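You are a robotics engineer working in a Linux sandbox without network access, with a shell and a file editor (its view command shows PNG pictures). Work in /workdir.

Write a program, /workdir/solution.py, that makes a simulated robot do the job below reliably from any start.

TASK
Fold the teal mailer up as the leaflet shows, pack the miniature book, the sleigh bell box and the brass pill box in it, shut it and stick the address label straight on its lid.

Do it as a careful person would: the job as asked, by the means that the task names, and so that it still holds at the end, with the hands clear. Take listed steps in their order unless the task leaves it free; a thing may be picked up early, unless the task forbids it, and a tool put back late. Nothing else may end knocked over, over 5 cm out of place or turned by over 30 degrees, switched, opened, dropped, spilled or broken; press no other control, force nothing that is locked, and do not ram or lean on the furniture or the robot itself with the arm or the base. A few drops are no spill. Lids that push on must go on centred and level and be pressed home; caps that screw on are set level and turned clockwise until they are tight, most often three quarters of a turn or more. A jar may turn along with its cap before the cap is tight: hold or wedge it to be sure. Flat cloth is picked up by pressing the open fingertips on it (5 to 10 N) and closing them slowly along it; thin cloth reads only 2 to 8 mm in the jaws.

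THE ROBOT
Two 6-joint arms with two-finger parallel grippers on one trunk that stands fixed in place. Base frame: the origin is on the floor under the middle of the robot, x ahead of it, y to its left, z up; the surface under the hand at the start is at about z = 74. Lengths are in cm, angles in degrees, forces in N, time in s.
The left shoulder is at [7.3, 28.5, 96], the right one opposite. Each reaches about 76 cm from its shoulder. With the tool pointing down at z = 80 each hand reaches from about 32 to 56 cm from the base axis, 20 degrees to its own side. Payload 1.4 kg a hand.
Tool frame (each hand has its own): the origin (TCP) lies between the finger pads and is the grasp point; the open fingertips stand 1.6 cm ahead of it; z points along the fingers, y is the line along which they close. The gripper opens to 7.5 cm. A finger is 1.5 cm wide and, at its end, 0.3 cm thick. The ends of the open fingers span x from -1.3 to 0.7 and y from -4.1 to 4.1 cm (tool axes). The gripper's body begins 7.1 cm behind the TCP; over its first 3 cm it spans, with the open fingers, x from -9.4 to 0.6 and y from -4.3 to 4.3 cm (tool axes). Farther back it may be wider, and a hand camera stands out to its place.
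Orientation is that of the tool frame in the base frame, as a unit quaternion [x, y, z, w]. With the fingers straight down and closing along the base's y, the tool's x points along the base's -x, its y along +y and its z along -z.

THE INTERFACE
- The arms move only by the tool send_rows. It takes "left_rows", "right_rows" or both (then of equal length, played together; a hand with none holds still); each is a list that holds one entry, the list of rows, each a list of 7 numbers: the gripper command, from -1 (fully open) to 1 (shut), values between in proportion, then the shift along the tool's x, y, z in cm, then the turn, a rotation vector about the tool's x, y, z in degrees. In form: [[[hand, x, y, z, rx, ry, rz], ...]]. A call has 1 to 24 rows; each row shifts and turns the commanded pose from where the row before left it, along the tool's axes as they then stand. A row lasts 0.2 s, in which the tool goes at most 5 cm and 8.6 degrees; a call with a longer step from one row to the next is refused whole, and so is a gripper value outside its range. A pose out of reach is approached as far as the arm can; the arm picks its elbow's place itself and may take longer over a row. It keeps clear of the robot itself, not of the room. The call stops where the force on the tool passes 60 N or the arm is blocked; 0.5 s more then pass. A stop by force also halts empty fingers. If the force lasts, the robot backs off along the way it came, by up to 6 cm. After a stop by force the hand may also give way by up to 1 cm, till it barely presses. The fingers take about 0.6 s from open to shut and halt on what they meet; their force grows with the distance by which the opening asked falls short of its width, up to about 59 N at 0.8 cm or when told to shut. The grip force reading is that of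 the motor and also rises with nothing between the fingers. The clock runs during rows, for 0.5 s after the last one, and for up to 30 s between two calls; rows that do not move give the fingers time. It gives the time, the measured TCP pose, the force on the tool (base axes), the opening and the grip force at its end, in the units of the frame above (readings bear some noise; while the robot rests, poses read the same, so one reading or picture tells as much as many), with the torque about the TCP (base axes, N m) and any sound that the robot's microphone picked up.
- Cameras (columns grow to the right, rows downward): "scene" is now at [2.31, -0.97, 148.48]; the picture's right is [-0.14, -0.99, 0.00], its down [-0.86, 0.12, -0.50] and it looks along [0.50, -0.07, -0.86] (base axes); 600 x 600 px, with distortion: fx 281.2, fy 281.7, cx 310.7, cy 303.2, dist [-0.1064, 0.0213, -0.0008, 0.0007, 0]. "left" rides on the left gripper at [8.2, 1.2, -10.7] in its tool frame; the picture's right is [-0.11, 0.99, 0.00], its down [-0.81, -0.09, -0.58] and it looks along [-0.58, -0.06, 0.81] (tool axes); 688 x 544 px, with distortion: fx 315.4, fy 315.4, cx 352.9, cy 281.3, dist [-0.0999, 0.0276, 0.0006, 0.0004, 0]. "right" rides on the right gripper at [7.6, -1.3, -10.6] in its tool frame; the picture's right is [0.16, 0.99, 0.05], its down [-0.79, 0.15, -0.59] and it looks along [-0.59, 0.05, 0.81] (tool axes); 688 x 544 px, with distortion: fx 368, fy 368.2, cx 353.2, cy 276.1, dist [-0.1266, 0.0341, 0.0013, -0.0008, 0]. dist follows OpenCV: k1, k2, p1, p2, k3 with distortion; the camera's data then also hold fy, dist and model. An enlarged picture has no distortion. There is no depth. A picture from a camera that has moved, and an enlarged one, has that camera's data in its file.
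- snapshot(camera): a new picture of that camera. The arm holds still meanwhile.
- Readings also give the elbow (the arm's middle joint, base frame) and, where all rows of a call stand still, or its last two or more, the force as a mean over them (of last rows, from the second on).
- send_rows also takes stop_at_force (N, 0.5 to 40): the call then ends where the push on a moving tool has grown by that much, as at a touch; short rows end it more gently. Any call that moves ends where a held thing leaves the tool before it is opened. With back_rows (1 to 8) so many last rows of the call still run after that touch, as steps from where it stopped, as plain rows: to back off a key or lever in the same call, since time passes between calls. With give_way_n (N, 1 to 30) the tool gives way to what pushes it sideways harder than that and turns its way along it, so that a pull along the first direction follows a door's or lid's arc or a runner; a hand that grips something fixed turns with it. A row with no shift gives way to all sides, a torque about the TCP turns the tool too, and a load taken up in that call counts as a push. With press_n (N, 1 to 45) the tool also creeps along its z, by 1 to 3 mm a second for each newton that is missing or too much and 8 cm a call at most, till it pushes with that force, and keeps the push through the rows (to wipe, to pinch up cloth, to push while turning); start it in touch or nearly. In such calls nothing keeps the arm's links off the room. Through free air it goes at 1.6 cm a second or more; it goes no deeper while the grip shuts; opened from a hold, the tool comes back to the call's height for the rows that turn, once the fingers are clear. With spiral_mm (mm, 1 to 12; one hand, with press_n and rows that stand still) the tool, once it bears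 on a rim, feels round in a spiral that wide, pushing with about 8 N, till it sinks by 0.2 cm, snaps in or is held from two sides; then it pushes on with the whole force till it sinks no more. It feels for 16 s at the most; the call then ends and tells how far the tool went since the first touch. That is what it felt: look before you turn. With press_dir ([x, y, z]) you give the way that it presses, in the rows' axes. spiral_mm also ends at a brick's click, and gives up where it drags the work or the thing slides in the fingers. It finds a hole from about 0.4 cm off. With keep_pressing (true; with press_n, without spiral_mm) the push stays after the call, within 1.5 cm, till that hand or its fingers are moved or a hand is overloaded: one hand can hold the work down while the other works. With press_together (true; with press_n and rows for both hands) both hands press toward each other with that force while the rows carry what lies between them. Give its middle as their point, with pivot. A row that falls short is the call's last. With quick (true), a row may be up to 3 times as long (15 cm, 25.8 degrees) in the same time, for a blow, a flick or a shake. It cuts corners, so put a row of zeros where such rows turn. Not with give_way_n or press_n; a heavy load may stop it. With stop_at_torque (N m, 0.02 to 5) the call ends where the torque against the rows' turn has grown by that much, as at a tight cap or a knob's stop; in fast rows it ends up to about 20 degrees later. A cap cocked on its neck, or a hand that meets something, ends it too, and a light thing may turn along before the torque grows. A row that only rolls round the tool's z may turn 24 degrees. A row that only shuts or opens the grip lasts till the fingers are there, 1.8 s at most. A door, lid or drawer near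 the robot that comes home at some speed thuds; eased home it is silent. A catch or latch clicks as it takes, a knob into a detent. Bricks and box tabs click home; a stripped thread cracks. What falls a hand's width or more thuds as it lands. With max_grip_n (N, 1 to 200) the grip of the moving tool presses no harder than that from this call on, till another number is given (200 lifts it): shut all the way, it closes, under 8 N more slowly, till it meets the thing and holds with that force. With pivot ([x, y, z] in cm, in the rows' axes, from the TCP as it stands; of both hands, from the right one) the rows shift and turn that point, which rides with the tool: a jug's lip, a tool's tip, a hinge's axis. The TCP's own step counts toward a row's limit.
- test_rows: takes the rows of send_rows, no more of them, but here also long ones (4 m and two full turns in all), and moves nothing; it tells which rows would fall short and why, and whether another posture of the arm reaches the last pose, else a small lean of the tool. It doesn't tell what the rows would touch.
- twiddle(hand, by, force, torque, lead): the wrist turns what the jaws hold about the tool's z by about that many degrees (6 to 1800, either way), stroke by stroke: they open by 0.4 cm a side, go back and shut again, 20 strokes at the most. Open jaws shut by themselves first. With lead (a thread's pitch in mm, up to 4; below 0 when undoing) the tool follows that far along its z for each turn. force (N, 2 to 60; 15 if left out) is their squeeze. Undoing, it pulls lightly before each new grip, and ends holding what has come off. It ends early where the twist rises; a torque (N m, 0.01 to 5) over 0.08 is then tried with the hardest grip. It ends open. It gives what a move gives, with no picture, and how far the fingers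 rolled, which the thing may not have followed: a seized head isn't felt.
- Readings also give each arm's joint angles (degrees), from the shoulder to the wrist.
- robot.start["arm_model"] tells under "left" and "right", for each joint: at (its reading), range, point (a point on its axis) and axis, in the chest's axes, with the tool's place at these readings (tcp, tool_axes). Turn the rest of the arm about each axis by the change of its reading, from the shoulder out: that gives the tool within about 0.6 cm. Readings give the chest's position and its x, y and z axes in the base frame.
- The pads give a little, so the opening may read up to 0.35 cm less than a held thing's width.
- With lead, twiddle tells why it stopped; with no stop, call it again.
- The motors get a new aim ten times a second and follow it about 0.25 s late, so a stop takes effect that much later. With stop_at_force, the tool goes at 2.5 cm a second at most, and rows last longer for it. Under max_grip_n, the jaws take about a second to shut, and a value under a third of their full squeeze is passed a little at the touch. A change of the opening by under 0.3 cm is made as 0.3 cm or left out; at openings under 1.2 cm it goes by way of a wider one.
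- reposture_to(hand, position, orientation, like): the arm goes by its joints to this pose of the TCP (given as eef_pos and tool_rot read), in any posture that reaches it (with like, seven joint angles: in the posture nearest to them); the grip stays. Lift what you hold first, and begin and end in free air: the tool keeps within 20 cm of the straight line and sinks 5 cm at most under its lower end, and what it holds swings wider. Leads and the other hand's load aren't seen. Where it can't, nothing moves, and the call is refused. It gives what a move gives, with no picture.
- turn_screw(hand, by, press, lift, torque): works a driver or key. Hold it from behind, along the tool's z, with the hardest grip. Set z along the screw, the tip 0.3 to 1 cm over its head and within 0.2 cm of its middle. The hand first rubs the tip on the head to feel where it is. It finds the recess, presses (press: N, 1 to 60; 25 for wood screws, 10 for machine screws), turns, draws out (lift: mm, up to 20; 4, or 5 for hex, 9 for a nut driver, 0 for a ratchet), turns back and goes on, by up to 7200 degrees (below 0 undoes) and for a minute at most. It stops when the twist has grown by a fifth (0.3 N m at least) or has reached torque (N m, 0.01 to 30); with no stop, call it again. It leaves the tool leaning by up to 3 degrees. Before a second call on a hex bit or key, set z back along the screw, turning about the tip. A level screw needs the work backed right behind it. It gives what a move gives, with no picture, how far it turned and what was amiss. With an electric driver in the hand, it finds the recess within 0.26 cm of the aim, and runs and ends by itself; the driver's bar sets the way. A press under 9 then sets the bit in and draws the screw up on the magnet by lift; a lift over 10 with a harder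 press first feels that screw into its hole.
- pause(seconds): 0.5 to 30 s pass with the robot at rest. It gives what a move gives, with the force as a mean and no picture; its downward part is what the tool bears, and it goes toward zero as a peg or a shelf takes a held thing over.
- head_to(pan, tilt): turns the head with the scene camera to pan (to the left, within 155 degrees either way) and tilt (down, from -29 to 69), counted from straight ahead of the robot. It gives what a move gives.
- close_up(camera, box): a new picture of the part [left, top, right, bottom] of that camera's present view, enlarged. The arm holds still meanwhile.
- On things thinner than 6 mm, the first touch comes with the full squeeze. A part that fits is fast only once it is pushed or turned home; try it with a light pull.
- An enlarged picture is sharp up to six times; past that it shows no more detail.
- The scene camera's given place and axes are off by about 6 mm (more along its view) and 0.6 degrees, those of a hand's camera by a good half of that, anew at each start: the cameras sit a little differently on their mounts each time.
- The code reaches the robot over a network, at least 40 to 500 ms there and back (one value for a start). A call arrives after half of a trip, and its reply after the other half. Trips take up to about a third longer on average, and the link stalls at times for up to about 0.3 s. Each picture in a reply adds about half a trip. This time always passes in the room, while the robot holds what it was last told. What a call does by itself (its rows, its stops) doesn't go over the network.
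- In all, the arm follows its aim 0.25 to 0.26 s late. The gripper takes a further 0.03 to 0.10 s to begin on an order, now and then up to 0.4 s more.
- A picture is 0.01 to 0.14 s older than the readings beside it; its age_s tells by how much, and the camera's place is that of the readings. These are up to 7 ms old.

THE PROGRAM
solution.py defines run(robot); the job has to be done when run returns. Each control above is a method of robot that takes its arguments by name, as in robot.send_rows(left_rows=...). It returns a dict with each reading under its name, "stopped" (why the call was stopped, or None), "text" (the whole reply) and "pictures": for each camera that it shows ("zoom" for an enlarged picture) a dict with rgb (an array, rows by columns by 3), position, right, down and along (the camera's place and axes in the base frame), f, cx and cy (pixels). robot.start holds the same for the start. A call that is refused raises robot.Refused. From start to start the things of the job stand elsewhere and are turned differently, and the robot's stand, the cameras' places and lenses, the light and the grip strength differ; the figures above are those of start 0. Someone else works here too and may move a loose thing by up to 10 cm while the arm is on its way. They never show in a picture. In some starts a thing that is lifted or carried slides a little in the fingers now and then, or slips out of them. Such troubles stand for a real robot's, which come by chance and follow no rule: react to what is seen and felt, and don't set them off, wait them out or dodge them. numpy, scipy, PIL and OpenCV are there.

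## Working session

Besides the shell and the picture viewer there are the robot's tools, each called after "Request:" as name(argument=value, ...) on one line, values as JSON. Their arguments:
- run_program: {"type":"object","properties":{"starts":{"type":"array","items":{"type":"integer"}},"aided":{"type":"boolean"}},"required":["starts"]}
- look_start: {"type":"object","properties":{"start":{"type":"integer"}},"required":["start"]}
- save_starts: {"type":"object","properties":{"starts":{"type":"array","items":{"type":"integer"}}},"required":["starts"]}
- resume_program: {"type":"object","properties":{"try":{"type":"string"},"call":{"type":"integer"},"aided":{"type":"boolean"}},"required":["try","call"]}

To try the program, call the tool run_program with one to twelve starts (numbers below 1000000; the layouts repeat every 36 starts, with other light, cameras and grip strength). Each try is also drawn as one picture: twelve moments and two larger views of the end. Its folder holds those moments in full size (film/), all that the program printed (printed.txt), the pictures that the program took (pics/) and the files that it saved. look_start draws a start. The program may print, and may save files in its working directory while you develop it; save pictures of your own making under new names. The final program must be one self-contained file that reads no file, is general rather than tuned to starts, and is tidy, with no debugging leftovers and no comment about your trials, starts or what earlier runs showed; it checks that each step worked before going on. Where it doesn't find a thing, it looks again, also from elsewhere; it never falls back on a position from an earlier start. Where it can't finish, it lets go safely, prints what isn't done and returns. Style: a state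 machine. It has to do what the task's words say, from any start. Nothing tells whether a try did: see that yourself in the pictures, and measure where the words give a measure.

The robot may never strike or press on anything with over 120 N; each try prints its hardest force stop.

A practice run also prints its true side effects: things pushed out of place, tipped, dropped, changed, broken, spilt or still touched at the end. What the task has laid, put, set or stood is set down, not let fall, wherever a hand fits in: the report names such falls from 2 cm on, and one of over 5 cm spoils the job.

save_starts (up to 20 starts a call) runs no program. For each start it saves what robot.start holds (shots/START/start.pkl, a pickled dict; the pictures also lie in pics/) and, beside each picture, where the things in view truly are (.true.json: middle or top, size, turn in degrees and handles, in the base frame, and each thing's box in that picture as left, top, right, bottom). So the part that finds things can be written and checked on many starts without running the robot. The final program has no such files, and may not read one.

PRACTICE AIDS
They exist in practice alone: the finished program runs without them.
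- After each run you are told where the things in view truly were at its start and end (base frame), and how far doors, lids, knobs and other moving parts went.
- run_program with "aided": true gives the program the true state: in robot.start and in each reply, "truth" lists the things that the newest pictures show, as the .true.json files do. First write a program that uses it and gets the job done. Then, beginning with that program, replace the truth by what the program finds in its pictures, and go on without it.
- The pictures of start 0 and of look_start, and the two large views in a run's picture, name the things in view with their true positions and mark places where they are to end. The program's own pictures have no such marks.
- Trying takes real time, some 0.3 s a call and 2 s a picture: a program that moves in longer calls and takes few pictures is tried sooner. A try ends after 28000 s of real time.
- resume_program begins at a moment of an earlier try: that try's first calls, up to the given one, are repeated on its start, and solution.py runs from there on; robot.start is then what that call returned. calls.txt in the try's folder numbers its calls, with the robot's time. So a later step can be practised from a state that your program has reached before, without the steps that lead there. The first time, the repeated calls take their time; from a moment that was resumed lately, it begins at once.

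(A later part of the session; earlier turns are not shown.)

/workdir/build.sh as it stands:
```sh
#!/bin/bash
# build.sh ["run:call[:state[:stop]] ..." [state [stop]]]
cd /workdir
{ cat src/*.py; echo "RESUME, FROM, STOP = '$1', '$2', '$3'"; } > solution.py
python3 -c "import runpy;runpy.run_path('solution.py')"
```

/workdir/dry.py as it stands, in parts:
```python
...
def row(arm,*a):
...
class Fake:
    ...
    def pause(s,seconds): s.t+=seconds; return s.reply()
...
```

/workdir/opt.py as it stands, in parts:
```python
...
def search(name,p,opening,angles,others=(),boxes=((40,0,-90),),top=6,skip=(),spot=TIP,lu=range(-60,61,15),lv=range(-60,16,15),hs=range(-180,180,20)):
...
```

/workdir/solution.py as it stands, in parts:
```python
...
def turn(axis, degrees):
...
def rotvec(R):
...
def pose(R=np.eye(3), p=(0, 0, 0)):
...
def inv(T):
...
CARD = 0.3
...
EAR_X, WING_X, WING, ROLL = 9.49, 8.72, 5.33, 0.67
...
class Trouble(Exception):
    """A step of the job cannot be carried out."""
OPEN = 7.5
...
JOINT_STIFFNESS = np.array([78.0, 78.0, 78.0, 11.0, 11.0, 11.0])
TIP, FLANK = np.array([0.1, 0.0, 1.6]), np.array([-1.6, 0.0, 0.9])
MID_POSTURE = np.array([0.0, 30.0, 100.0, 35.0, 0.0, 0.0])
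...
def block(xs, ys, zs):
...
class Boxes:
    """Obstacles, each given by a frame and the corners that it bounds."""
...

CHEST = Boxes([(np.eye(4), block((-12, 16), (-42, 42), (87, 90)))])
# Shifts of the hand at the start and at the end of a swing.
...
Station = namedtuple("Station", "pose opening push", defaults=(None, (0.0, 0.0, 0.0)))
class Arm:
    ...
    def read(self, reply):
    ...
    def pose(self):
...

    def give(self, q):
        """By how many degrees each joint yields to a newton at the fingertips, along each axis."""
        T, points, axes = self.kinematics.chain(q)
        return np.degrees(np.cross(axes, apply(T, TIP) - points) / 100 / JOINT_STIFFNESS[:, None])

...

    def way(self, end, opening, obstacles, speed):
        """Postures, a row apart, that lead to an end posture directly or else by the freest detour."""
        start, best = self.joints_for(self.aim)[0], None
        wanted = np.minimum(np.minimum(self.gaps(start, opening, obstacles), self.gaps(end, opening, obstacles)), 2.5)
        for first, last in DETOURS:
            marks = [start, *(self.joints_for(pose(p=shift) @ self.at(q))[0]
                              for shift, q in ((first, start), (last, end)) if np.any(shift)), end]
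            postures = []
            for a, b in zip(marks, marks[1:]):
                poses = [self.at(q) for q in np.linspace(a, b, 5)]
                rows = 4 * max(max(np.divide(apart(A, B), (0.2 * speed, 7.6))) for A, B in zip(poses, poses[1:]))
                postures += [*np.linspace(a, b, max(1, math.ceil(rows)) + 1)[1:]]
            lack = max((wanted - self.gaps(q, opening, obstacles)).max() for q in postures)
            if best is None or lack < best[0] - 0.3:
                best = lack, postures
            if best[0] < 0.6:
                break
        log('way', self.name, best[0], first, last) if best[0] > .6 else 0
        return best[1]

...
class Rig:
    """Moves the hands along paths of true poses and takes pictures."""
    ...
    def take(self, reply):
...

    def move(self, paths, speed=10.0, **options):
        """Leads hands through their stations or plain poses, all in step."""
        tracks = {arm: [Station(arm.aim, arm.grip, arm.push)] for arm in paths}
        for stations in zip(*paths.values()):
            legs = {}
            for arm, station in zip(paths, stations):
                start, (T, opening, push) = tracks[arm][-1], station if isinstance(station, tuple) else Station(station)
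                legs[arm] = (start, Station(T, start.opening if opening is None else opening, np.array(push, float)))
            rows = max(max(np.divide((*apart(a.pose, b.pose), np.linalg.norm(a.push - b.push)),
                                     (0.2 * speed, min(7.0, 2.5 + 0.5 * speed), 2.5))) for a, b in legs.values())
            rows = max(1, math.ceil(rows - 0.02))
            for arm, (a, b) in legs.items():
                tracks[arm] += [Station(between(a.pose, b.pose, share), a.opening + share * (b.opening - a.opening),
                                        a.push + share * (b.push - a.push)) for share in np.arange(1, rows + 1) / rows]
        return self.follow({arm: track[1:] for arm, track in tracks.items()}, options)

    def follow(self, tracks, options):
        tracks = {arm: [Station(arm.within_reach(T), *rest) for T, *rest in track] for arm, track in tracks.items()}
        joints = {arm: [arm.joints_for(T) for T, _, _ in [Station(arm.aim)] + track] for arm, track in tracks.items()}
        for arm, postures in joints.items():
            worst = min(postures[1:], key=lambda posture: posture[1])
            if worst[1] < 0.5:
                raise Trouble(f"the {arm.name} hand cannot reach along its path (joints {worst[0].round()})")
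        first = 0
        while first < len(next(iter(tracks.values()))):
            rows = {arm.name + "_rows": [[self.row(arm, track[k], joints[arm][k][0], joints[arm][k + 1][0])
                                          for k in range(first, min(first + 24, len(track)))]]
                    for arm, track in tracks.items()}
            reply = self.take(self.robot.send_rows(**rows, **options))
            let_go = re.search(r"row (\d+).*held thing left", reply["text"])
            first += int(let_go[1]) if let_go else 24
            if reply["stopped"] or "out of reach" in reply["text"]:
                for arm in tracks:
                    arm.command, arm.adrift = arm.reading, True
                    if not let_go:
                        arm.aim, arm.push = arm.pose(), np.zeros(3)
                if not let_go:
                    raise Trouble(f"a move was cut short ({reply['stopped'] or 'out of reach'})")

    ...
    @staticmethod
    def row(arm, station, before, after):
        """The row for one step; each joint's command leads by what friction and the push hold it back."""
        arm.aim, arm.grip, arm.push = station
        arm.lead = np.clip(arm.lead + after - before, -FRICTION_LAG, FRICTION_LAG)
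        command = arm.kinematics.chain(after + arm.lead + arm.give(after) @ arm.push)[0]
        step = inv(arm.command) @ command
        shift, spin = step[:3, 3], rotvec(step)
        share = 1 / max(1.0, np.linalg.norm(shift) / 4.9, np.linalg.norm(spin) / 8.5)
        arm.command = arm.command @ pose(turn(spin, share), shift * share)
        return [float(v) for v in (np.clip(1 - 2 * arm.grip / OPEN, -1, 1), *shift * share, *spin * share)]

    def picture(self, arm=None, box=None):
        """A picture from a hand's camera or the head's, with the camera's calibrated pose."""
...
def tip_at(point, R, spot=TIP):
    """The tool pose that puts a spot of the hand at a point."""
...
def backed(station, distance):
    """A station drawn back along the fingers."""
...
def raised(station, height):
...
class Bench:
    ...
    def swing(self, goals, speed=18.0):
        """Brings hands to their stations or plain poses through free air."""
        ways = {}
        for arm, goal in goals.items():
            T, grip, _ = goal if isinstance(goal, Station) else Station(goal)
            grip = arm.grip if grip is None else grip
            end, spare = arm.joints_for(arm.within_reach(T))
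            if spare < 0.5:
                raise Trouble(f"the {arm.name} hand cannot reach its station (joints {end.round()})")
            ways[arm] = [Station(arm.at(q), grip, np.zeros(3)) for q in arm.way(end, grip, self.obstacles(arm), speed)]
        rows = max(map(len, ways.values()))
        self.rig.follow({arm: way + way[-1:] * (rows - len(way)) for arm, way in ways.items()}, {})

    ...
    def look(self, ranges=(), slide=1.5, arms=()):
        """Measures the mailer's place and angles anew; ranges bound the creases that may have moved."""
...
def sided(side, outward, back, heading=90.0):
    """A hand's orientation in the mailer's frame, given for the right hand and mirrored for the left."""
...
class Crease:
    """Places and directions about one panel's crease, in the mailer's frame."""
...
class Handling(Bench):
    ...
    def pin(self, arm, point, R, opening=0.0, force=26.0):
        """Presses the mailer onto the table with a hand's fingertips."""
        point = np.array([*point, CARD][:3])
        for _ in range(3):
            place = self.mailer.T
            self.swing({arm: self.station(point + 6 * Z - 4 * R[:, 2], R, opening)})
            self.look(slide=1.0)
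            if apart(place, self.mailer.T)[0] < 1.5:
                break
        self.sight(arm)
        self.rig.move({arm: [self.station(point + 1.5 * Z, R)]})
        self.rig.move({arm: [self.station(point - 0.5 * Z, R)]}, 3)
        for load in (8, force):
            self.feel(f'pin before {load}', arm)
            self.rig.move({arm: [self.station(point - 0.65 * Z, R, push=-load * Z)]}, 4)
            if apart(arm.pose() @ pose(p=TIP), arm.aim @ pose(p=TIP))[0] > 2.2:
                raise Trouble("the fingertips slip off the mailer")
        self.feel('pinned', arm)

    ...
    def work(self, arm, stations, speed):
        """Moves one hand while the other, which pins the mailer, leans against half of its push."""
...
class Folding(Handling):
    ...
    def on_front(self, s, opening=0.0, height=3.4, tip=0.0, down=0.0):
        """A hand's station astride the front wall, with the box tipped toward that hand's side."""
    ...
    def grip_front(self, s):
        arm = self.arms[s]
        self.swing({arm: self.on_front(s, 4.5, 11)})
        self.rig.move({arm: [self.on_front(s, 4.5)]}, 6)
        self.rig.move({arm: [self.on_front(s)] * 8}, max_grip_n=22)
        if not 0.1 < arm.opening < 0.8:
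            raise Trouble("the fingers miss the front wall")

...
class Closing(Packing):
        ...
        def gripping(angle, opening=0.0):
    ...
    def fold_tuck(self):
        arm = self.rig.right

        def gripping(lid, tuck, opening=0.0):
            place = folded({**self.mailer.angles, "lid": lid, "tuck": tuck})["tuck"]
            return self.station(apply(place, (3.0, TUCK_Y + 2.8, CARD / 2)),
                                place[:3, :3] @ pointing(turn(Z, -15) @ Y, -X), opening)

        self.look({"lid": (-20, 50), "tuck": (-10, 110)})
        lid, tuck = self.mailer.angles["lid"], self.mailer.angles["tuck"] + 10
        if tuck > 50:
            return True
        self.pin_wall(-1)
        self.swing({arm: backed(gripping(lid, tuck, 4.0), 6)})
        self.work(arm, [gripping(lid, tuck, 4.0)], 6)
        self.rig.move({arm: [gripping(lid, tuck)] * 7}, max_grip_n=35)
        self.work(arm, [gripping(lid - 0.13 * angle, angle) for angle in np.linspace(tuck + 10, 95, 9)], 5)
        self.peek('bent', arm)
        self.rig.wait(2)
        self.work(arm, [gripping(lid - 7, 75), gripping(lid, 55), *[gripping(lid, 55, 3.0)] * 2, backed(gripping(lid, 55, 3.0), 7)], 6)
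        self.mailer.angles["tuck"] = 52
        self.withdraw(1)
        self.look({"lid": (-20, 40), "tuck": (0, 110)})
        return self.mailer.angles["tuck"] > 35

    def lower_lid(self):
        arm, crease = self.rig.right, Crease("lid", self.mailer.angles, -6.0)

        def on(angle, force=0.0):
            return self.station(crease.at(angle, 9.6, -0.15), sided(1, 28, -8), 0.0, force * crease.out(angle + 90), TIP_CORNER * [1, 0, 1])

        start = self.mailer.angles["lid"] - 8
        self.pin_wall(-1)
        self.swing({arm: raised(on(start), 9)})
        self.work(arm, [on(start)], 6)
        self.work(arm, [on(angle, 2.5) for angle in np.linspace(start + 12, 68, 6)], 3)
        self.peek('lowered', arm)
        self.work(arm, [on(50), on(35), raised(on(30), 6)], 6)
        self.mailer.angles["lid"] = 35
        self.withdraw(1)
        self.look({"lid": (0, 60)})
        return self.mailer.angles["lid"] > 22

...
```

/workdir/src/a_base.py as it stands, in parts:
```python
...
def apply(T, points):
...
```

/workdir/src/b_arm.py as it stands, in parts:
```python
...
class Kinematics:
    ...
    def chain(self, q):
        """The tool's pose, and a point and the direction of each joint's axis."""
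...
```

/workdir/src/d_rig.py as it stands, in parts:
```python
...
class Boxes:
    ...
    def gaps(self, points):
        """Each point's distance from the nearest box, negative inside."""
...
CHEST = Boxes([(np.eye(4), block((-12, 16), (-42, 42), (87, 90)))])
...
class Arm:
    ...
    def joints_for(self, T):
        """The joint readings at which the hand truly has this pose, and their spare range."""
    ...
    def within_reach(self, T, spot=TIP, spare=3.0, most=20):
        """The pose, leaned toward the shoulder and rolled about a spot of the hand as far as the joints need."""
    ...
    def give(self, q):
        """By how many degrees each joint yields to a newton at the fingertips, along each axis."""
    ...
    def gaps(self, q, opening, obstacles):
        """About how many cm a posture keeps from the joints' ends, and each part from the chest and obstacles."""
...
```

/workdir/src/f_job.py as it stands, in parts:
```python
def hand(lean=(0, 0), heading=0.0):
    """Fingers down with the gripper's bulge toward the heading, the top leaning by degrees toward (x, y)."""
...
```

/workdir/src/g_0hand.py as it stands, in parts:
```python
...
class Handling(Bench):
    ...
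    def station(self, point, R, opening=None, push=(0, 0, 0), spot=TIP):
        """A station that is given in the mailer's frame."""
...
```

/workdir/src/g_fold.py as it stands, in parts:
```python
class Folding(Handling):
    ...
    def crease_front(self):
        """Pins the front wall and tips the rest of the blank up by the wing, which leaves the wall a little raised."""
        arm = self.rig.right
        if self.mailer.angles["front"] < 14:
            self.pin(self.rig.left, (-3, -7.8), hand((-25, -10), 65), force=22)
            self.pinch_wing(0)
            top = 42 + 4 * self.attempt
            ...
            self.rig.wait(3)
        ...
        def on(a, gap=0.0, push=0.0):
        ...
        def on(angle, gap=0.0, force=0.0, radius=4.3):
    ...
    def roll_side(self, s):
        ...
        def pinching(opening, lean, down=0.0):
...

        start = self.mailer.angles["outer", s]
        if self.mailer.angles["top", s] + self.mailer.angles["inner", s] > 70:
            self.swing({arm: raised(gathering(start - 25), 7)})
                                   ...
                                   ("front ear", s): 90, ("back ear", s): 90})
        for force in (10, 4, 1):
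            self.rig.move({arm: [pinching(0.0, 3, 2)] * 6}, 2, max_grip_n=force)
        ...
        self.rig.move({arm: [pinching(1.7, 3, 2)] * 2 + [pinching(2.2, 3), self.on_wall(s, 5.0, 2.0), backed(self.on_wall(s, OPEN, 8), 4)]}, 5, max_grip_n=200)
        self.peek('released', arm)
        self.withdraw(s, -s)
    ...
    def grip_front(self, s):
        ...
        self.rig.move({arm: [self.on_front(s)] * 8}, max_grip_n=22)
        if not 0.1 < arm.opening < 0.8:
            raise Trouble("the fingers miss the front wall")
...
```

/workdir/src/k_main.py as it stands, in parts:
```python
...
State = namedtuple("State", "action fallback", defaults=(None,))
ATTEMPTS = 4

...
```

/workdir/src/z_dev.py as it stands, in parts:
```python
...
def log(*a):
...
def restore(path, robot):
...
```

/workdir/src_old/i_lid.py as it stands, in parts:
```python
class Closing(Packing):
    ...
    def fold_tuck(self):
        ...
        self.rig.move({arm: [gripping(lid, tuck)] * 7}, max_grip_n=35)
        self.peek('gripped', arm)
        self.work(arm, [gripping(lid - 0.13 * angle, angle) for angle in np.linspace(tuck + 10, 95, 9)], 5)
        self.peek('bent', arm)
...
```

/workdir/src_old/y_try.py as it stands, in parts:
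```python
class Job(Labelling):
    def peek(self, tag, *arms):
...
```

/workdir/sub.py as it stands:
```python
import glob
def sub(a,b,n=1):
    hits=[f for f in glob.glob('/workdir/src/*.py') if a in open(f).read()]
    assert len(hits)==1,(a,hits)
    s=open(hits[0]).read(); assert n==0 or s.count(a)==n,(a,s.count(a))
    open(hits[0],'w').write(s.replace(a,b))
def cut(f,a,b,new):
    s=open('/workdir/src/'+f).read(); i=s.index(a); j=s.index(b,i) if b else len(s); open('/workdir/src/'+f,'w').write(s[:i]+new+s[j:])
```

View /workdir/pics/m.png

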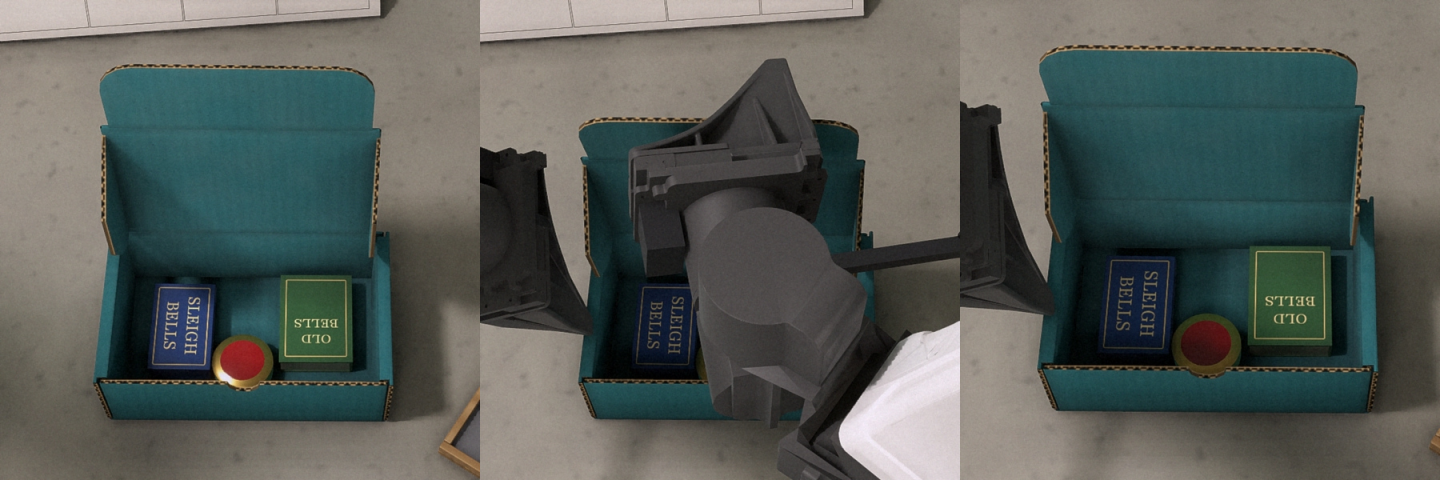

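```bash
cd /workdir && cat dry.py | head -70; cat > tt.py <<'E'
from ov import *
for run,ck,fail in (('105_start7',136,19.7),('105_start34',156,12.7),('105_start7',168,None),('105_start9',0,None),('105_start20',0,None)):
    if not ck: ck=int([l for l in open(f'runs/{run}/log.txt') if 'STATE crease' in l][0].split(']')[0][1:])
    _,job=restore(f'runs/{run}/ck{ck:03d}.pkl',None); arm=job.rig.left
    st=job.station(np.array((-3,-7.8,-.35)),hand((-25,-10),65)); q=arm.joints_for(arm.within_reach(st.pose))[0]
    print(run,job.mailer.T[:3,3],fail,arm.errors[:6])
    for f in (0,fail or 22):
        c=q+arm.give(q)@(-f*Z); T,j,_=arm.kinematics.chain(c)
        P=np.vstack([j[2:5],(j[2]+j[3])/2,apply(T,arm.camera_at)])
        print(' ',f,c.round(),CHEST.gaps(P),*P.round(1))
E
python3 tt.py
```

```text
"""dry.py state[,state..] [x y yaw] [angles-dict] : kinematic dry run with clearances"""
import sys,pickle,numpy as np,traceback,types
from scipy.spatial.distance import cdist
S=types.ModuleType('S'); sys.modules['S']=S; exec(compile(open('/workdir/solution.py').read(),'solution.py','exec'),S.__dict__)
from S import *
st=pickle.load(open('/workdir/shots/15/start.pkl','rb'))
KIN={n:Kinematics(st,n) for n in HANDS}
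def line(a,b,r,n): return [[*p,r] for p in np.linspace(a,b,n)]
def spheres(name,T,opening):
    out=[];tags=[]
    def add(tag,l): out.extend(l); tags.extend([tag]*len(l))
    for s in (-1,1):
        for d,w,t in ((.15,1.0,.25),(.8,1.6,.3),(1.6,2.2,.4),(2.3,2.8,.5),(3,3.4,.65),(4,4.5,1.0),(5,6,1.4),(6,8.5,1.8)):
            add('fing',line((.62-t/2,s*(opening+t)/2,1.6-d),(.62-w+t/2,s*(opening+t)/2,1.6-d),t/2,int(w)+1))
        add('carr',line((-.5,s*(opening/2+1),-6),(-8.3,s*(opening/2+1),-6),1.1,6))
    for y in (-3,-1,1,3): add('body',line((-.7,y,-8.2),(-8.1,y,-8.2),1.3,5))
    add('motor',line((-4.4,0,-11),(-4.4,0,-16.6),3,4))
    cy=1.3 if name=='left' else -1.3
    add('stalk',line((-1,0,-11.5),(7,cy,-13),.9,6)); add('cam',[[8.8,cy,-11.7,1.9]])
    a=np.array(out); a[:,:3]=apply(T,a[:,:3]); out=list(a)
    q,_=KIN[name].solve(T); _,P,A=KIN[name].chain(q)
    add('j5',line(P[4],P[4]-A[4]*4.5,3,3)); add('neck',line(P[3],P[4]-A[4]*4,3,3)); add('fore',line(P[2],P[3],3.5,10)); add('upper',line(P[1]+.4*(P[2]-P[1]),P[2],3.5,6))
    return np.array(out),np.array(tags)
def clear(Ts,ops,real=True):
    sp={n:spheres(n,Ts[n],ops[n]) for n in HANDS}; (a,ta),(b,tb)=sp['left'],sp['right']
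    D=cdist(a[:,:3],b[:,:3])-a[:,3:]-b[:,3]; i,j=np.unravel_index(D.argmin(),D.shape); r={'hh':(D[i,j],ta[i]+'/'+tb[j])}
    c=np.vstack([a,b]); t=np.r_[np.char.add('L',ta),np.char.add('R',tb)]
    d=np.linalg.norm(c[:,:3]-np.clip(c[:,:3],[-12,-42,87],[16,42,89.5]),axis=1)-c[:,3]; r['chest']=(d.min(),t[d.argmin()])
    nf=np.array([x[1:]!='fing' for x in t])
    r['joint']=min((KIN[n].solve(Ts[n])[1],n[0]+str(KIN[n].solve(Ts[n])[0].round().astype(int))) for n in HANDS)
    if not real: return r
    d=np.where(nf,c[:,2]-c[:,3]-74,99); r['table']=(d.min(),t[d.argmin()])
    best=(99,'')
    m=S.JOB.mailer
    for name,P in zip(NAMES,m.places()):
        p=apply(inv(P),c[:,:3]); o=np.array(PANELS[name][3],np.float32)
        near=np.flatnonzero(nf&(abs(p[:,2]-.15)<c[:,3]+2))
        for k in near:
            d=np.hypot(max(0,-cv2.pointPolygonTest(o,(float(p[k,0]),float(p[k,1])),True)),p[k,2]-.15)-c[k,3]
            if d<best[0]: best=(d,t[k]+'/'+nm(name))
    r['card']=best
    return r
AIMS={n:[] for n in HANDS}; _row=Rig.row
def row(arm,*a):
    r=_row(arm,*a); AIMS[arm.name].append(arm.aim); return r
Rig.row=staticmethod(row)
class Fake:
    Refused=ValueError
    def __init__(s):
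        s.start=st; s.T={n:pose(Rotation.from_quat(st[n+'_tool_rot']).as_matrix(),st[n+'_eef_pos']) for n in HANDS}; s.o={n:7.5 for n in HANDS}; s.t=0; s.quiet=False
    def reply(s):
        r={'text':'','stopped':None,'pictures':{},'clock':s.t}
        for n in HANDS:
            arm=getattr(S.JOB.rig,n); T=arm.aim
            r.update({n+'_eef_pos':T[:3,3],n+'_tool_rot':Rotation.from_matrix(T[:3,:3]).as_quat(),n+'_opening':max(s.o[n],.25),n+'_contact_force':[0,0,0],n+'_gripper_force':0})
        return r
    def reposture_to(s,**k): return s.reply()
    def pause(s,seconds): s.t+=seconds; return s.reply()
    def send_rows(s,left_rows=None,right_rows=None,**k):
        rows={n:r[0] for n,r in (('left',left_rows),('right',right_rows)) if r}; worst={}; N=len(next(iter(rows.values())))
        for i in range(N):
            for n in rows:
                r=rows[n][i]; s.T[n]=s.T[n]@pose(turn(r[4:],1),r[1:4]); s.o[n]=(1-r[0])*3.75
            if (N-1-i)%2==0:
              real={n:AIMS[n][i-N] if n in rows else getattr(S.JOB.rig,n).aim for n in HANDS}
              for k,v in [*clear(real,s.o).items(),*[(k,(v[0],'cmd '+v[1])) for k,v in clear(s.T,s.o,False).items()]]: worst[k]=min(worst.get(k,v),v)
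        s.t+=N*.2+.7
        fr=[f for f in traceback.extract_stack() if f.filename=='solution.py' and f.name not in('move','follow','swing')]
        bad=' '.join(f'{k}={v[0]:.1f}({v[1]})' for k,v in worst.items() if v[0]<{'joint':8,'card':.3,'table':1}.get(k,2.5))
        if bad and not s.quiet: print('>'.join(f'{f.name}:{f.lineno}' for f in fr),bad)
105_start7 [38.93 -1.47 73.26] 19.7 [-0.65 -0.4   0.23 -1.42 -2.47 -2.93]
  0 [-41.  34. 124.  -2.  14. -19.] [27.89 15.32 15.77 19.24  8.86] [ 18.7  18.8 117.8] [29.6  9.3 97.1] [31.8  7.3 90.3] [ 24.2  14.  107.4] [22.1  9.8 80.6]
  19.7 [-41.  40. 127.   4.   8. -17.] [26.67 13.29 13.61 17.29  8.67] [ 20.1  17.6 116.3] [28.7 10.  93.9] [29.6  9.2 86.6] [ 24.4  13.8 105.1] [18.9 13.8 78.8]
105_start34 [ 37.61 -11.59  75.62] 12.7 [ 0.63  0.44 -2.24  7.87  2.12 -1.41]
  0 [-54.  38. 109.   1.   8. -25.] [26.89 14.88 14.1  19.2   7.24] [ 16.7  15.3 116.9] [27.4  0.4 99.6] [29.7 -2.8 93.3] [ 22.    7.9 108.2] [21.4  0.4 82.2]
  12.7 [-54.  42. 112.   7.   5. -24.] [25.71 12.66 12.38 17.16  7.65] [ 17.5  14.1 115.7] [27.   1.  96.3] [28.4 -0.9 89.3] [ 22.3   7.5 106. ] [19.1  4.4 80. ]
105_start7 [41.6   5.46 73.26] None [-0.65 -0.19  0.09 -1.45 -2.47 -2.91]
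  0 [-28.  33. 128.   1.  20.  -3.] [28.56 18.18 18.84 20.61 11.45] [ 20.4  22.4 118.2] [32.7 15.8 97.2] [34.8 14.7 90.2] [ 26.5  19.1 107.7] [25.4 17.6 80.4]
  22 [-28.  38. 130.   5.  13.  -1.] [27.53 16.22 16.47 18.92  9.97] [ 22.1  21.5 116.8] [31.7 16.4 94.1] [32.5 16.  86.7] [ 26.9  18.9 105.5] [21.9 20.7 79. ]
105_start9 [39.49 12.74 73.97] None [-0.05 -0.21 -0.27 -2.77 -1.05 -1.67]
  0 [-16.  26. 136.   5.  22.   7.] [29.94 18.1  17.73 21.36  8.77] [ 18.9  26.4 119.8] [32.  22.8 98.5] [33.7 22.3 91.4] [ 25.4  24.6 109.2] [23.4 24.9 82.3]
  22 [-16.  30. 138.   7.  15.   9.] [29.25 16.36 15.83 20.12  7.38] [ 20.6  26.  118.9] [31.2 23.  96.2] [31.8 22.8 88.8] [ 25.9  24.5 107.5] [20.7 26.9 81.3]
105_start20 [43.58  2.14 74.76] None [ 0.77  1.27 -1.29  3.8   0.36 -1.58]
  0 [-34.  33. 121.  -1.  14. -13.] [28.37 18.89 19.6  21.04 10.83] [ 19.5  20.7 118.2] [32.8 11.6 98.7] [35.5  9.8 92.1] [ 26.1  16.2 108.4] [25.6 12.4 81.9]
  22 [-34.  39. 125.   8.   9. -11.] [27.04 16.36 16.6  18.79  8.38] [ 21.4  19.5 116.5] [31.7 12.4 94.6] [32.6 11.8 87.3] [ 26.5  15.9 105.6] [20.9 16.5 80.2]
```

```bash
cd /workdir && ./build.sh && cat >> solution.py <<'E'
def run(robot):
    rig=Rig(robot); arm=rig.left
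    for R in (hand((-8,0),45),):
      for z in (72,76,79,82,85,88,92,96):
        out=[]
        for y in (-5,5,14,20,26,34,42,48):
            Ts=[arm.reading]+[tip_at(np.array((x,y,z)),R,arm.camera_at) for x in np.arange(26,5,-1.)]
            rows=[[-1.,*map(float,(inv(a)@b)[:3,3]),*map(float,rotvec(inv(a)@b))] for a,b in zip(Ts,Ts[1:])]
            t=robot.test_rows(left_rows=[rows])['text']
            if z==79 and y==14: print(t[:600])
            m=re.search(r"row (\d+)[^;]*?(body|other arm|posture|reach|limit)",t)
            out.append(f'{27-int(m[1])}{m[2][0]}' if m else '--')
        print(z,out)
E
```

```text
(no output)
```

Request:
run_program(starts=[7], aided=true)

```text
start 7: the program ran to its end; ended at 29 s after 64 calls; force stops 0; side effects: none; picture: runs/106_start7/film.png
truly, at the start (base frame, cm): teal mailer middle [28.2, -2.6, 73.2], turned -85.0 degrees; miniature book middle [37.7, -40.1, 74.4], turned -6.0 degrees; teal mailer inside top [28.6, -2.5, 73.3], turned -85.0 degrees; sleigh bell box middle [51.1, -35.2, 74.7], turned -110.0 degrees; brass pill box middle [44.8, -34.2, 74.5], turned 94.0 degrees; address label middle [25.7, 36.3, 80.5], turned -50.0 degrees; mailing carton right flap middle [46.3, 38.8, 82.3], turned to 5.0 degrees (shut -90.0, open 60.0); label feeder middle [28.6, 38.7, 76.8], turned -50.0 degrees; mailing carton front flap middle [55.9, 43.7, 82.8], turned to 6.0 degrees (shut -90.0, open 60.0); mailing carton back flap middle [53.5, 31.0, 82.8], turned to 4.0 degrees (shut -90.0, open 60.0); mailing carton middle [54.7, 37.3, 76.1], turned 169.0 degrees; mailing carton left flap middle [63.1, 35.7, 82.3], turned to 7.0 degrees (shut -90.0, open 60.0); teal mailer left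 inner wall middle [26.4, 17.3, 73.2], turned to 0.0 degrees (shut 90.0, open 0.0); order tray middle [44.9, -37.0, 73.7], turned -82.0 degrees; teal mailer left wall top middle [26.7, 13.9, 73.2], turned to 0.0 degrees (shut 90.0, open 0.0); teal mailer left back ear middle [36.0, 10.3, 73.2], turned to 0.0 degrees (shut 90.0, open 0.0)
truly, at the end (base frame, cm): teal mailer middle [28.2, -2.6, 73.2], turned -85.0 degrees; miniature book middle [37.7, -40.1, 74.4], turned -6.0 degrees; teal mailer inside top [28.6, -2.5, 73.3], turned -85.0 degrees; sleigh bell box middle [51.1, -35.2, 74.7], turned -110.0 degrees; brass pill box middle [44.8, -34.2, 74.5], turned 94.0 degrees; address label middle [25.7, 36.3, 80.5], turned -50.0 degrees; mailing carton right flap middle [46.3, 38.8, 82.3], turned to 5.0 degrees (shut -90.0, open 60.0); label feeder middle [28.6, 38.7, 76.8], turned -50.0 degrees; mailing carton front flap middle [55.9, 43.7, 82.8], turned to 6.0 degrees (shut -90.0, open 60.0); mailing carton back flap middle [53.5, 31.0, 82.8], turned to 4.0 degrees (shut -90.0, open 60.0); mailing carton middle [54.7, 37.3, 76.1], turned 169.0 degrees; mailing carton left flap middle [63.1, 35.7, 82.3], turned to 7.0 degrees (shut -90.0, open 60.0); teal mailer left inner wall middle [26.4, 17.3, 73.2], turned to 0.0 degrees (shut 90.0, open 0.0); order tray middle [44.9, -37.0, 73.7], turned -82.0 degrees; teal mailer left wall top middle [26.7, 13.9, 73.2], turned to 0.0 degrees (shut 90.0, open 0.0); teal mailer left back ear middle [36.0, 10.3, 73.2], turned to 0.0 degrees (shut 90.0, open 0.0)
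truly, parts that move: mailing carton right flap turns from -90 (shut) to 60 (open) degrees: 5 at the start, 5 to 5 on the way, 5 at the end; mailing carton front flap turns from -90 (shut) to 60 (open) degrees: 6 at the start, 6 to 6 on the way, 6 at the end; mailing carton back flap turns from -90 (shut) to 60 (open) degrees: 4 at the start, 4 to 4 on the way, 4 at the end; mailing carton left flap turns from -90 (shut) to 60 (open) degrees: 7 at the start, 7 to 7 on the way, 7 at the end; teal mailer left inner wall turns from 90 (shut) to 0 (open) degrees: 0 at the start, 0 to 0 on the way, 0 at the end; teal mailer left wall top turns from 90 (shut) to 0 (open) degrees: 0 at the start, 0 to 0 on the way, 0 at the end; teal mailer left back ear turns from 90 (shut) to 0 (open) degrees: 0 at the start, 0 to 0 on the way, 0 at the end
72 ['12b', '12b', '13b', '13b', '12b', '12b', '--', '--']
76 ['10b', '10b', '16b', '16b', '16b', '16b', '16b', '--']
left hand would fall short: row 9, 10, 11, 12, 13, 14, 15, 16, 17, 18, 19, 20, 21 (row 9: the arm would meet the robot's body; short by 1.0 cm and 0.0 degrees; no clear posture reaches the last pose from here)
79 ['18b', '18b', '18b', '18b', '18b', '18b', '18b', '--']
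82 ['18b', '18b', '18b', '18b', '18b', '18b', '18b', '--']
85 ['17b', '17b', '17b', '17b', '17b', '17b', '17b', '--']
88 ['14b', '14b', '14b', '14b', '14b', '14b', '6b', '--']
92 ['13b', '13b', '13b', '13b', '13b', '13b', '6b', '--']
96 ['11b', '11b', '11b', '11b', '12b', '13b', '--', '--']
```

```bash
cd /workdir && ./build.sh && cat >> solution.py <<'E'
def run(robot):
    rig=Rig(robot); arm=rig.left
    rig.move({arm:[Station(arm.aim,0.0)]*5})
    for x in (19,18,17,16,15,13,11,8):
        out=[]
        for y in (-5,5,12,20,26,32,38,42,46,50):
            sw=math.degrees(math.atan2(y-30,x-6))
            R=turn(Z,sw)@hand((8,0),0 if math.hypot(y-30,x-6)>22 else 90*np.sign(30-y))
            Ts=[arm.reading,tip_at(np.array((30,y,94)),hand())]+[tip_at(np.array((x,y,z)),R) for z in np.arange(94,75,-1.)]
            rows=[[1.,*map(float,(inv(a)@b)[:3,3]),*map(float,rotvec(inv(a)@b))] for a,b in zip(Ts,Ts[1:])]
            t=robot.test_rows(left_rows=[rows])['text']
            m=re.search(r"row (\d+)[^;]*?(body|other arm|posture|reach|limit|itself)",t)
            out.append(f'{96-int(m[1])}{m[2][0]}' if m else '---')
        print(x,*out)
E
```

```text
(no output)
```

Request:
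run_program(starts=[7], aided=true)

```text
start 7: the program ran to its end; ended at 38 s after 81 calls; force stops 0; side effects: none; picture: runs/107_start7/film.png
truly, at the start (base frame, cm): teal mailer middle [28.2, -2.6, 73.2], turned -85.0 degrees; miniature book middle [37.7, -40.1, 74.4], turned -6.0 degrees; teal mailer inside top [28.6, -2.5, 73.3], turned -85.0 degrees; sleigh bell box middle [51.1, -35.2, 74.7], turned -110.0 degrees; brass pill box middle [44.8, -34.2, 74.5], turned 94.0 degrees; address label middle [25.7, 36.3, 80.5], turned -50.0 degrees; mailing carton right flap middle [46.3, 38.8, 82.3], turned to 5.0 degrees (shut -90.0, open 60.0); label feeder middle [28.6, 38.7, 76.8], turned -50.0 degrees; mailing carton front flap middle [55.9, 43.7, 82.8], turned to 6.0 degrees (shut -90.0, open 60.0); mailing carton back flap middle [53.5, 31.0, 82.8], turned to 4.0 degrees (shut -90.0, open 60.0); mailing carton middle [54.7, 37.3, 76.1], turned 169.0 degrees; mailing carton left flap middle [63.1, 35.7, 82.3], turned to 7.0 degrees (shut -90.0, open 60.0); teal mailer left inner wall middle [26.4, 17.3, 73.2], turned to 0.0 degrees (shut 90.0, open 0.0); order tray middle [44.9, -37.0, 73.7], turned -82.0 degrees; teal mailer left wall top middle [26.7, 13.9, 73.2], turned to 0.0 degrees (shut 90.0, open 0.0); teal mailer left back ear middle [36.0, 10.3, 73.2], turned to 0.0 degrees (shut 90.0, open 0.0)
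truly, at the end (base frame, cm): teal mailer middle [28.2, -2.6, 73.2], turned -85.0 degrees; miniature book middle [37.7, -40.1, 74.4], turned -6.0 degrees; teal mailer inside top [28.6, -2.5, 73.3], turned -85.0 degrees; sleigh bell box middle [51.1, -35.2, 74.7], turned -110.0 degrees; brass pill box middle [44.8, -34.2, 74.5], turned 94.0 degrees; address label middle [25.7, 36.3, 80.5], turned -50.0 degrees; mailing carton right flap middle [46.3, 38.8, 82.3], turned to 5.0 degrees (shut -90.0, open 60.0); label feeder middle [28.6, 38.7, 76.8], turned -50.0 degrees; mailing carton front flap middle [55.9, 43.7, 82.8], turned to 6.0 degrees (shut -90.0, open 60.0); mailing carton back flap middle [53.5, 31.0, 82.8], turned to 4.0 degrees (shut -90.0, open 60.0); mailing carton middle [54.7, 37.3, 76.1], turned 169.0 degrees; mailing carton left flap middle [63.1, 35.7, 82.3], turned to 7.0 degrees (shut -90.0, open 60.0); teal mailer left inner wall middle [26.4, 17.3, 73.2], turned to 0.0 degrees (shut 90.0, open 0.0); order tray middle [44.9, -37.0, 73.7], turned -82.0 degrees; teal mailer left wall top middle [26.7, 13.9, 73.2], turned to 0.0 degrees (shut 90.0, open 0.0); teal mailer left back ear middle [36.0, 10.3, 73.2], turned to 0.0 degrees (shut 90.0, open 0.0)
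truly, parts that move: mailing carton right flap turns from -90 (shut) to 60 (open) degrees: 5 at the start, 5 to 5 on the way, 5 at the end; mailing carton front flap turns from -90 (shut) to 60 (open) degrees: 6 at the start, 6 to 6 on the way, 6 at the end; mailing carton back flap turns from -90 (shut) to 60 (open) degrees: 4 at the start, 4 to 4 on the way, 4 at the end; mailing carton left flap turns from -90 (shut) to 60 (open) degrees: 7 at the start, 7 to 7 on the way, 7 at the end; teal mailer left inner wall turns from 90 (shut) to 0 (open) degrees: 0 at the start, 0 to 0 on the way, 0 at the end; teal mailer left wall top turns from 90 (shut) to 0 (open) degrees: 0 at the start, 0 to 0 on the way, 0 at the end; teal mailer left back ear turns from 90 (shut) to 0 (open) degrees: 0 at the start, 0 to 0 on the way, 0 at the end
19 --- 77b --- --- 76b --- --- --- --- ---
18 --- 79b --- 76b 76b 77b 77b 77b --- ---
17 --- 82b 82b 82b 81b 81b 81b 85b --- ---
16 --- 85b 85b 85b 85b 85b 85b 85b 77b ---
15 --- 85b 85b 85b 86b 87b 85b 85b 77b ---
13 --- 85b 85b 85b 90b 91b 85b 85b 78b ---
11 85b 85b 85b 85b --- 94b 85b 85b 79b ---
8 85b 85b 85b 88b 94b 94b 89b 85b 77b ---
```

```bash
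cd /workdir && cat > e.py <<'E'
from sub import sub,cut
sub("CHEST = Boxes([(np.eye(4), block((-12, 16), (-42, 42), (87, 90)))])",
"""CHEST = Boxes([(np.eye(4), block((-12, 15), (-42, 42), (79, 84))),
               *((pose(p=(6, y, 84)), block((-5, 5), (-5, 5), (0, 16))) for y in (-30, 30))])""")
sub('''    def give(self, q):
        """By how many degrees each joint yields to a newton at the fingertips, along each axis."""
        T, points, axes = self.kinematics.chain(q)
        return np.degrees(np.cross(axes, apply(T, TIP) - points)''','''    def give(self, q, spot=TIP):
        """By how many degrees each joint yields to a newton at a spot of the hand, along each axis."""
        T, points, axes = self.kinematics.chain(q)
        return np.degrees(np.cross(axes, apply(T, spot) - points)''')
sub('''    def way(self, end''','''    def camera_room(self, station):
        """How far the camera keeps from the chest in the pose that is commanded to get a station's push."""
        q = self.joints_for(station.pose)[0]
        return CHEST.gaps(apply(self.kinematics.chain(q + self.give(q) @ station.push)[0], [self.camera_at]))[0] - 4

    def way(self, end''')
sub("""        point = np.array([*point, CARD][:3])
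""","""        point = np.array([*point, CARD][:3])
        R = max((turn(X, -lean) @ R for lean in range(0, 16, 3)),
                key=lambda R: min(arm.camera_room(self.station(point, R, push=-force * Z)), 1.2))
""")
sub("hand((-25, -10), 65), force=22","hand((-22, -10), 30), force=22")
sub("def move(self, paths, speed=10.0, **options):","def move(self, paths, speed=10.0, bearing=TIP, **options):")
sub("Leads hands through their stations or plain poses, all in step.","Leads hands through their stations or plain poses, all in step; bearing is the spot that pushes.")
sub("for arm, track in tracks.items()}, options)","for arm, track in tracks.items()}, bearing, **options)")
sub("def follow(self, tracks, options):","def follow(self, tracks, bearing=TIP, **options):")
sub("joints[arm][k + 1][0])","joints[arm][k + 1][0], bearing)")
sub("def row(arm, station, before, after):","def row(arm, station, before, after, bearing):")
sub("arm.give(after) @","arm.give(after, bearing) @")
sub("for arm, way in ways.items()}, {})","for arm, way in ways.items()})")
sub("TIP, FLANK = np.array([0.1, 0.0, 1.6]), np.array([-1.6, 0.0, 0.9])","TIP, FLANK, PALM = np.array([(0.1, 0.0, 1.6), (-1.6, 0.0, 0.9), (0.0, 0.0, -7.1)])")
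sub("""        if not 0.1 < arm.opening < 0.8:""","""        self.peek('gripped', arm)
        if not 0.1 < arm.opening < 0.8:""")
cut('g_fold.py','        for force in (10, 4, 1):',"        self.peek('released'",'''        for force in (10, 2):
            self.rig.move({arm: [pinching(0.0, 2, 1)] * 6}, 2, max_grip_n=force)
        self.rig.move({arm: [palming(0.5)]}, 2)
        self.peek('leaned', arm)
        for force in (3, 10, 17, 24):
            self.rig.move({arm: [palming(-0.02 * force, force)] * 4}, 2, PALM)
            self.peek(f'palm {force} {apply(inv(self.mailer.T) @ arm.pose(), PALM).round(1)}', arm)
        self.rig.move({arm: [palming(0), *[palming(0.3, opening=2.5)] * 4, palming(2, opening=4), palming(8, opening=4)]}, 5, PALM, max_grip_n=200)
''')
sub("""        start = self.mailer.angles["outer", s]
""","""        def palming(lift, force=0.0, opening=0.0):
            return self.station((EAR_X * s, -3.0, 6.8 + lift), sided(s, 0, -46), opening, -force * Z, PALM)

        start = self.mailer.angles["outer", s]
""")
sub("""        self.look({"lid": (-20, 50), "tuck": (-10, 110)})
""","""        self.look({"tuck": (-10, 110)})
""")
sub("""        self.swing({arm: backed(gripping(lid, tuck, 4.0), 6)})
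        self.work(arm, [gripping(lid, tuck, 4.0)], 6)
        self.rig.move({arm: [gripping(lid, tuck)] * 7}, max_grip_n=35)
""","""        self.swing({arm: backed(gripping(lid, tuck, OPEN), 6)})
        self.work(arm, [gripping(lid, tuck, OPEN)], 6)
        self.rig.move({arm: [gripping(lid, tuck)] * 8}, max_grip_n=35)
        self.peek('gripped', arm)
""")
sub("""self.look({"lid": (-20, 40), "tuck": (0, 110)})""","""self.look({"tuck": (-10, 110)})""")
sub("""        arm, crease = self.rig.right, Crease("lid", self.mailer.angles, -6.0)
""","""        arm, crease = self.rig.right, Crease("lid", self.mailer.angles, np.clip(self.mailer.T[1, 3] - 4, -6, 2))
""")
sub("raised(on(start), 9)","raised(on(start), 6)")
E
python3 e.py; sed -i 's/\[-12,-42,87\],\[16,42,89.5\]/[-12,-42,79],[15,42,84]/' dry.py; grep -n 'STATE roll the right' runs/105_start20/log.txt | head -1;  ./build.sh "105_start7:247::fold_the_right_ears 105_start20:311::room_for_the_left_side"; sed -i 's/^ATTEMPTS = 4/ATTEMPTS = 1/' solution.py; ls runs/105_start20/ck3*
```

```text
150:[296] STATE roll the right side over 
runs/105_start20/ck352.pkl
runs/105_start20/ck354.pkl
runs/105_start20/ck356.pkl
```

Request:
resume_program(try="105_start7", call=247, aided=true)

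```text
start 7: the program ran to its end; ended at 558 s after 10 calls; force stops 0; side effects: none; picture: runs/108_start7/film.png
truly, at the start (base frame, cm): teal mailer middle [28.2, -2.6, 73.2], turned -85.0 degrees; miniature book middle [37.7, -40.1, 74.4], turned -6.0 degrees; teal mailer inside top [28.6, -2.5, 73.3], turned -85.0 degrees; sleigh bell box middle [51.1, -35.2, 74.7], turned -110.0 degrees; brass pill box middle [44.8, -34.2, 74.5], turned 94.0 degrees; address label middle [25.7, 36.3, 80.5], turned -50.0 degrees; mailing carton right flap middle [46.3, 38.8, 82.3], turned to 5.0 degrees (shut -90.0, open 60.0); label feeder middle [28.6, 38.7, 76.8], turned -50.0 degrees; mailing carton front flap middle [55.9, 43.7, 82.8], turned to 6.0 degrees (shut -90.0, open 60.0); mailing carton back flap middle [53.5, 31.0, 82.8], turned to 4.0 degrees (shut -90.0, open 60.0); mailing carton middle [54.7, 37.3, 76.1], turned 169.0 degrees; mailing carton left flap middle [63.1, 35.7, 82.3], turned to 7.0 degrees (shut -90.0, open 60.0); teal mailer left inner wall middle [26.4, 17.3, 73.2], turned to 0.0 degrees (shut 90.0, open 0.0); order tray middle [44.9, -37.0, 73.7], turned -82.0 degrees; teal mailer left wall top middle [26.7, 13.9, 73.2], turned to 0.0 degrees (shut 90.0, open 0.0); teal mailer left back ear middle [36.0, 10.3, 73.2], turned to 0.0 degrees (shut 90.0, open 0.0)
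truly, at the end (base frame, cm): teal mailer middle [40.9, 5.6, 73.2], turned -96.0 degrees; miniature book middle [37.7, -40.1, 74.4], turned -6.0 degrees; teal mailer inside top [41.3, 5.5, 73.3], turned -96.0 degrees; sleigh bell box middle [51.1, -35.2, 74.7], turned -110.0 degrees; brass pill box middle [44.8, -34.2, 74.5], turned 94.0 degrees; address label middle [25.7, 36.3, 80.5], turned -50.0 degrees; label feeder middle [28.6, 38.7, 76.8], turned -50.0 degrees; mailing carton right flap middle [46.3, 38.8, 82.3], turned to 5.0 degrees (shut -90.0, open 60.0); mailing carton front flap middle [55.9, 43.7, 82.8], turned to 6.0 degrees (shut -90.0, open 60.0); order tray middle [44.9, -37.0, 73.7], turned -82.0 degrees; mailing carton back flap middle [53.5, 31.0, 82.8], turned to 4.0 degrees (shut -90.0, open 60.0); teal mailer left inner wall middle [42.9, 25.4, 73.2], turned to 0.0 degrees (shut 90.0, open 0.0); teal mailer left front ear middle [35.6, 18.3, 76.1], turned to -1.4 degrees (shut 90.0, open 0.0); mailing carton middle [54.7, 37.3, 76.1], turned 169.0 degrees; teal mailer left wall top middle [42.5, 22.0, 73.2], turned to -0.0 degrees (shut 90.0, open 0.0); teal mailer left lid wing middle [50.3, 15.7, 85.0], turned to -1.1 degrees (shut 90.0, open 0.0)
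truly, parts that move: mailing carton right flap turns from -90 (shut) to 60 (open) degrees: 5 at the start, 5 to 5 on the way, 5 at the end; mailing carton front flap turns from -90 (shut) to 60 (open) degrees: 6 at the start, 6 to 6 on the way, 6 at the end; mailing carton back flap turns from -90 (shut) to 60 (open) degrees: 4 at the start, 4 to 4 on the way, 4 at the end; mailing carton left flap turns from -90 (shut) to 60 (open) degrees: 7 at the start, 7 to 7 on the way, 7 at the end; teal mailer left inner wall turns from 90 (shut) to 0 (open) degrees: 0 at the start, 0 to 2.6 on the way, 0 at the end; teal mailer left wall top turns from 90 (shut) to 0 (open) degrees: 0 at the start, 0 to 1.6 on the way, -0 at the end; teal mailer left back ear turns from 90 (shut) to 0 (open) degrees: 0 at the start, -3.8 to 0.1 on the way, -1.4 at the end; teal mailer right inner wall turns from 90 (shut) to 0 (open) degrees: 0 at the start, 0 to 0 on the way, 0 at the end
Trouble trying to make room for the right ears: the fingers miss the front wall
Not done: make room for the right ears
```

```bash
cd /workdir && ./ly 108_start7
```

```text
[247] STATE make room for the right ears 
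[252] gripped front=80 back=79 @40.8,5.6,-96 | [-1.8 -6.6 3.3] [0.5 0.1 1. ] 1.29
[252] TROUBLE ['slide_box:1636', 'grip_front:1626'] the fingers miss the front wall
[257] END cpu 1.13
```

```bash
cd /workdir && python3 - <<'E'
s=open('solution.py').read()
s=s.replace("""        self.rig.move({arm: [self.on_front(s)] * 8}, max_grip_n=22)
        self.peek('gripped', arm)
""","""        for f in (22,22,30,15,10,22):
            self.rig.move({arm: [self.on_front(s, 4.5)] * 4}, max_grip_n=200); o=[arm.opening]
            self.rig.move({arm: [self.on_front(s)] * 8}, max_grip_n=f); o+=[arm.opening]
            for _ in range(3): r=self.rig.take(self.rig.robot.pause(seconds=.5)); o+=[(arm.opening,r['right_gripper_force'])]
            self.rig.move({arm: [self.on_front(s)] * 4}); o+=[arm.opening]
            log(f,o)
        self.rig.picture(arm); raise Trouble('x')
""")
open('solution.py','w').write(s)
E
```

```text
(no output)
```

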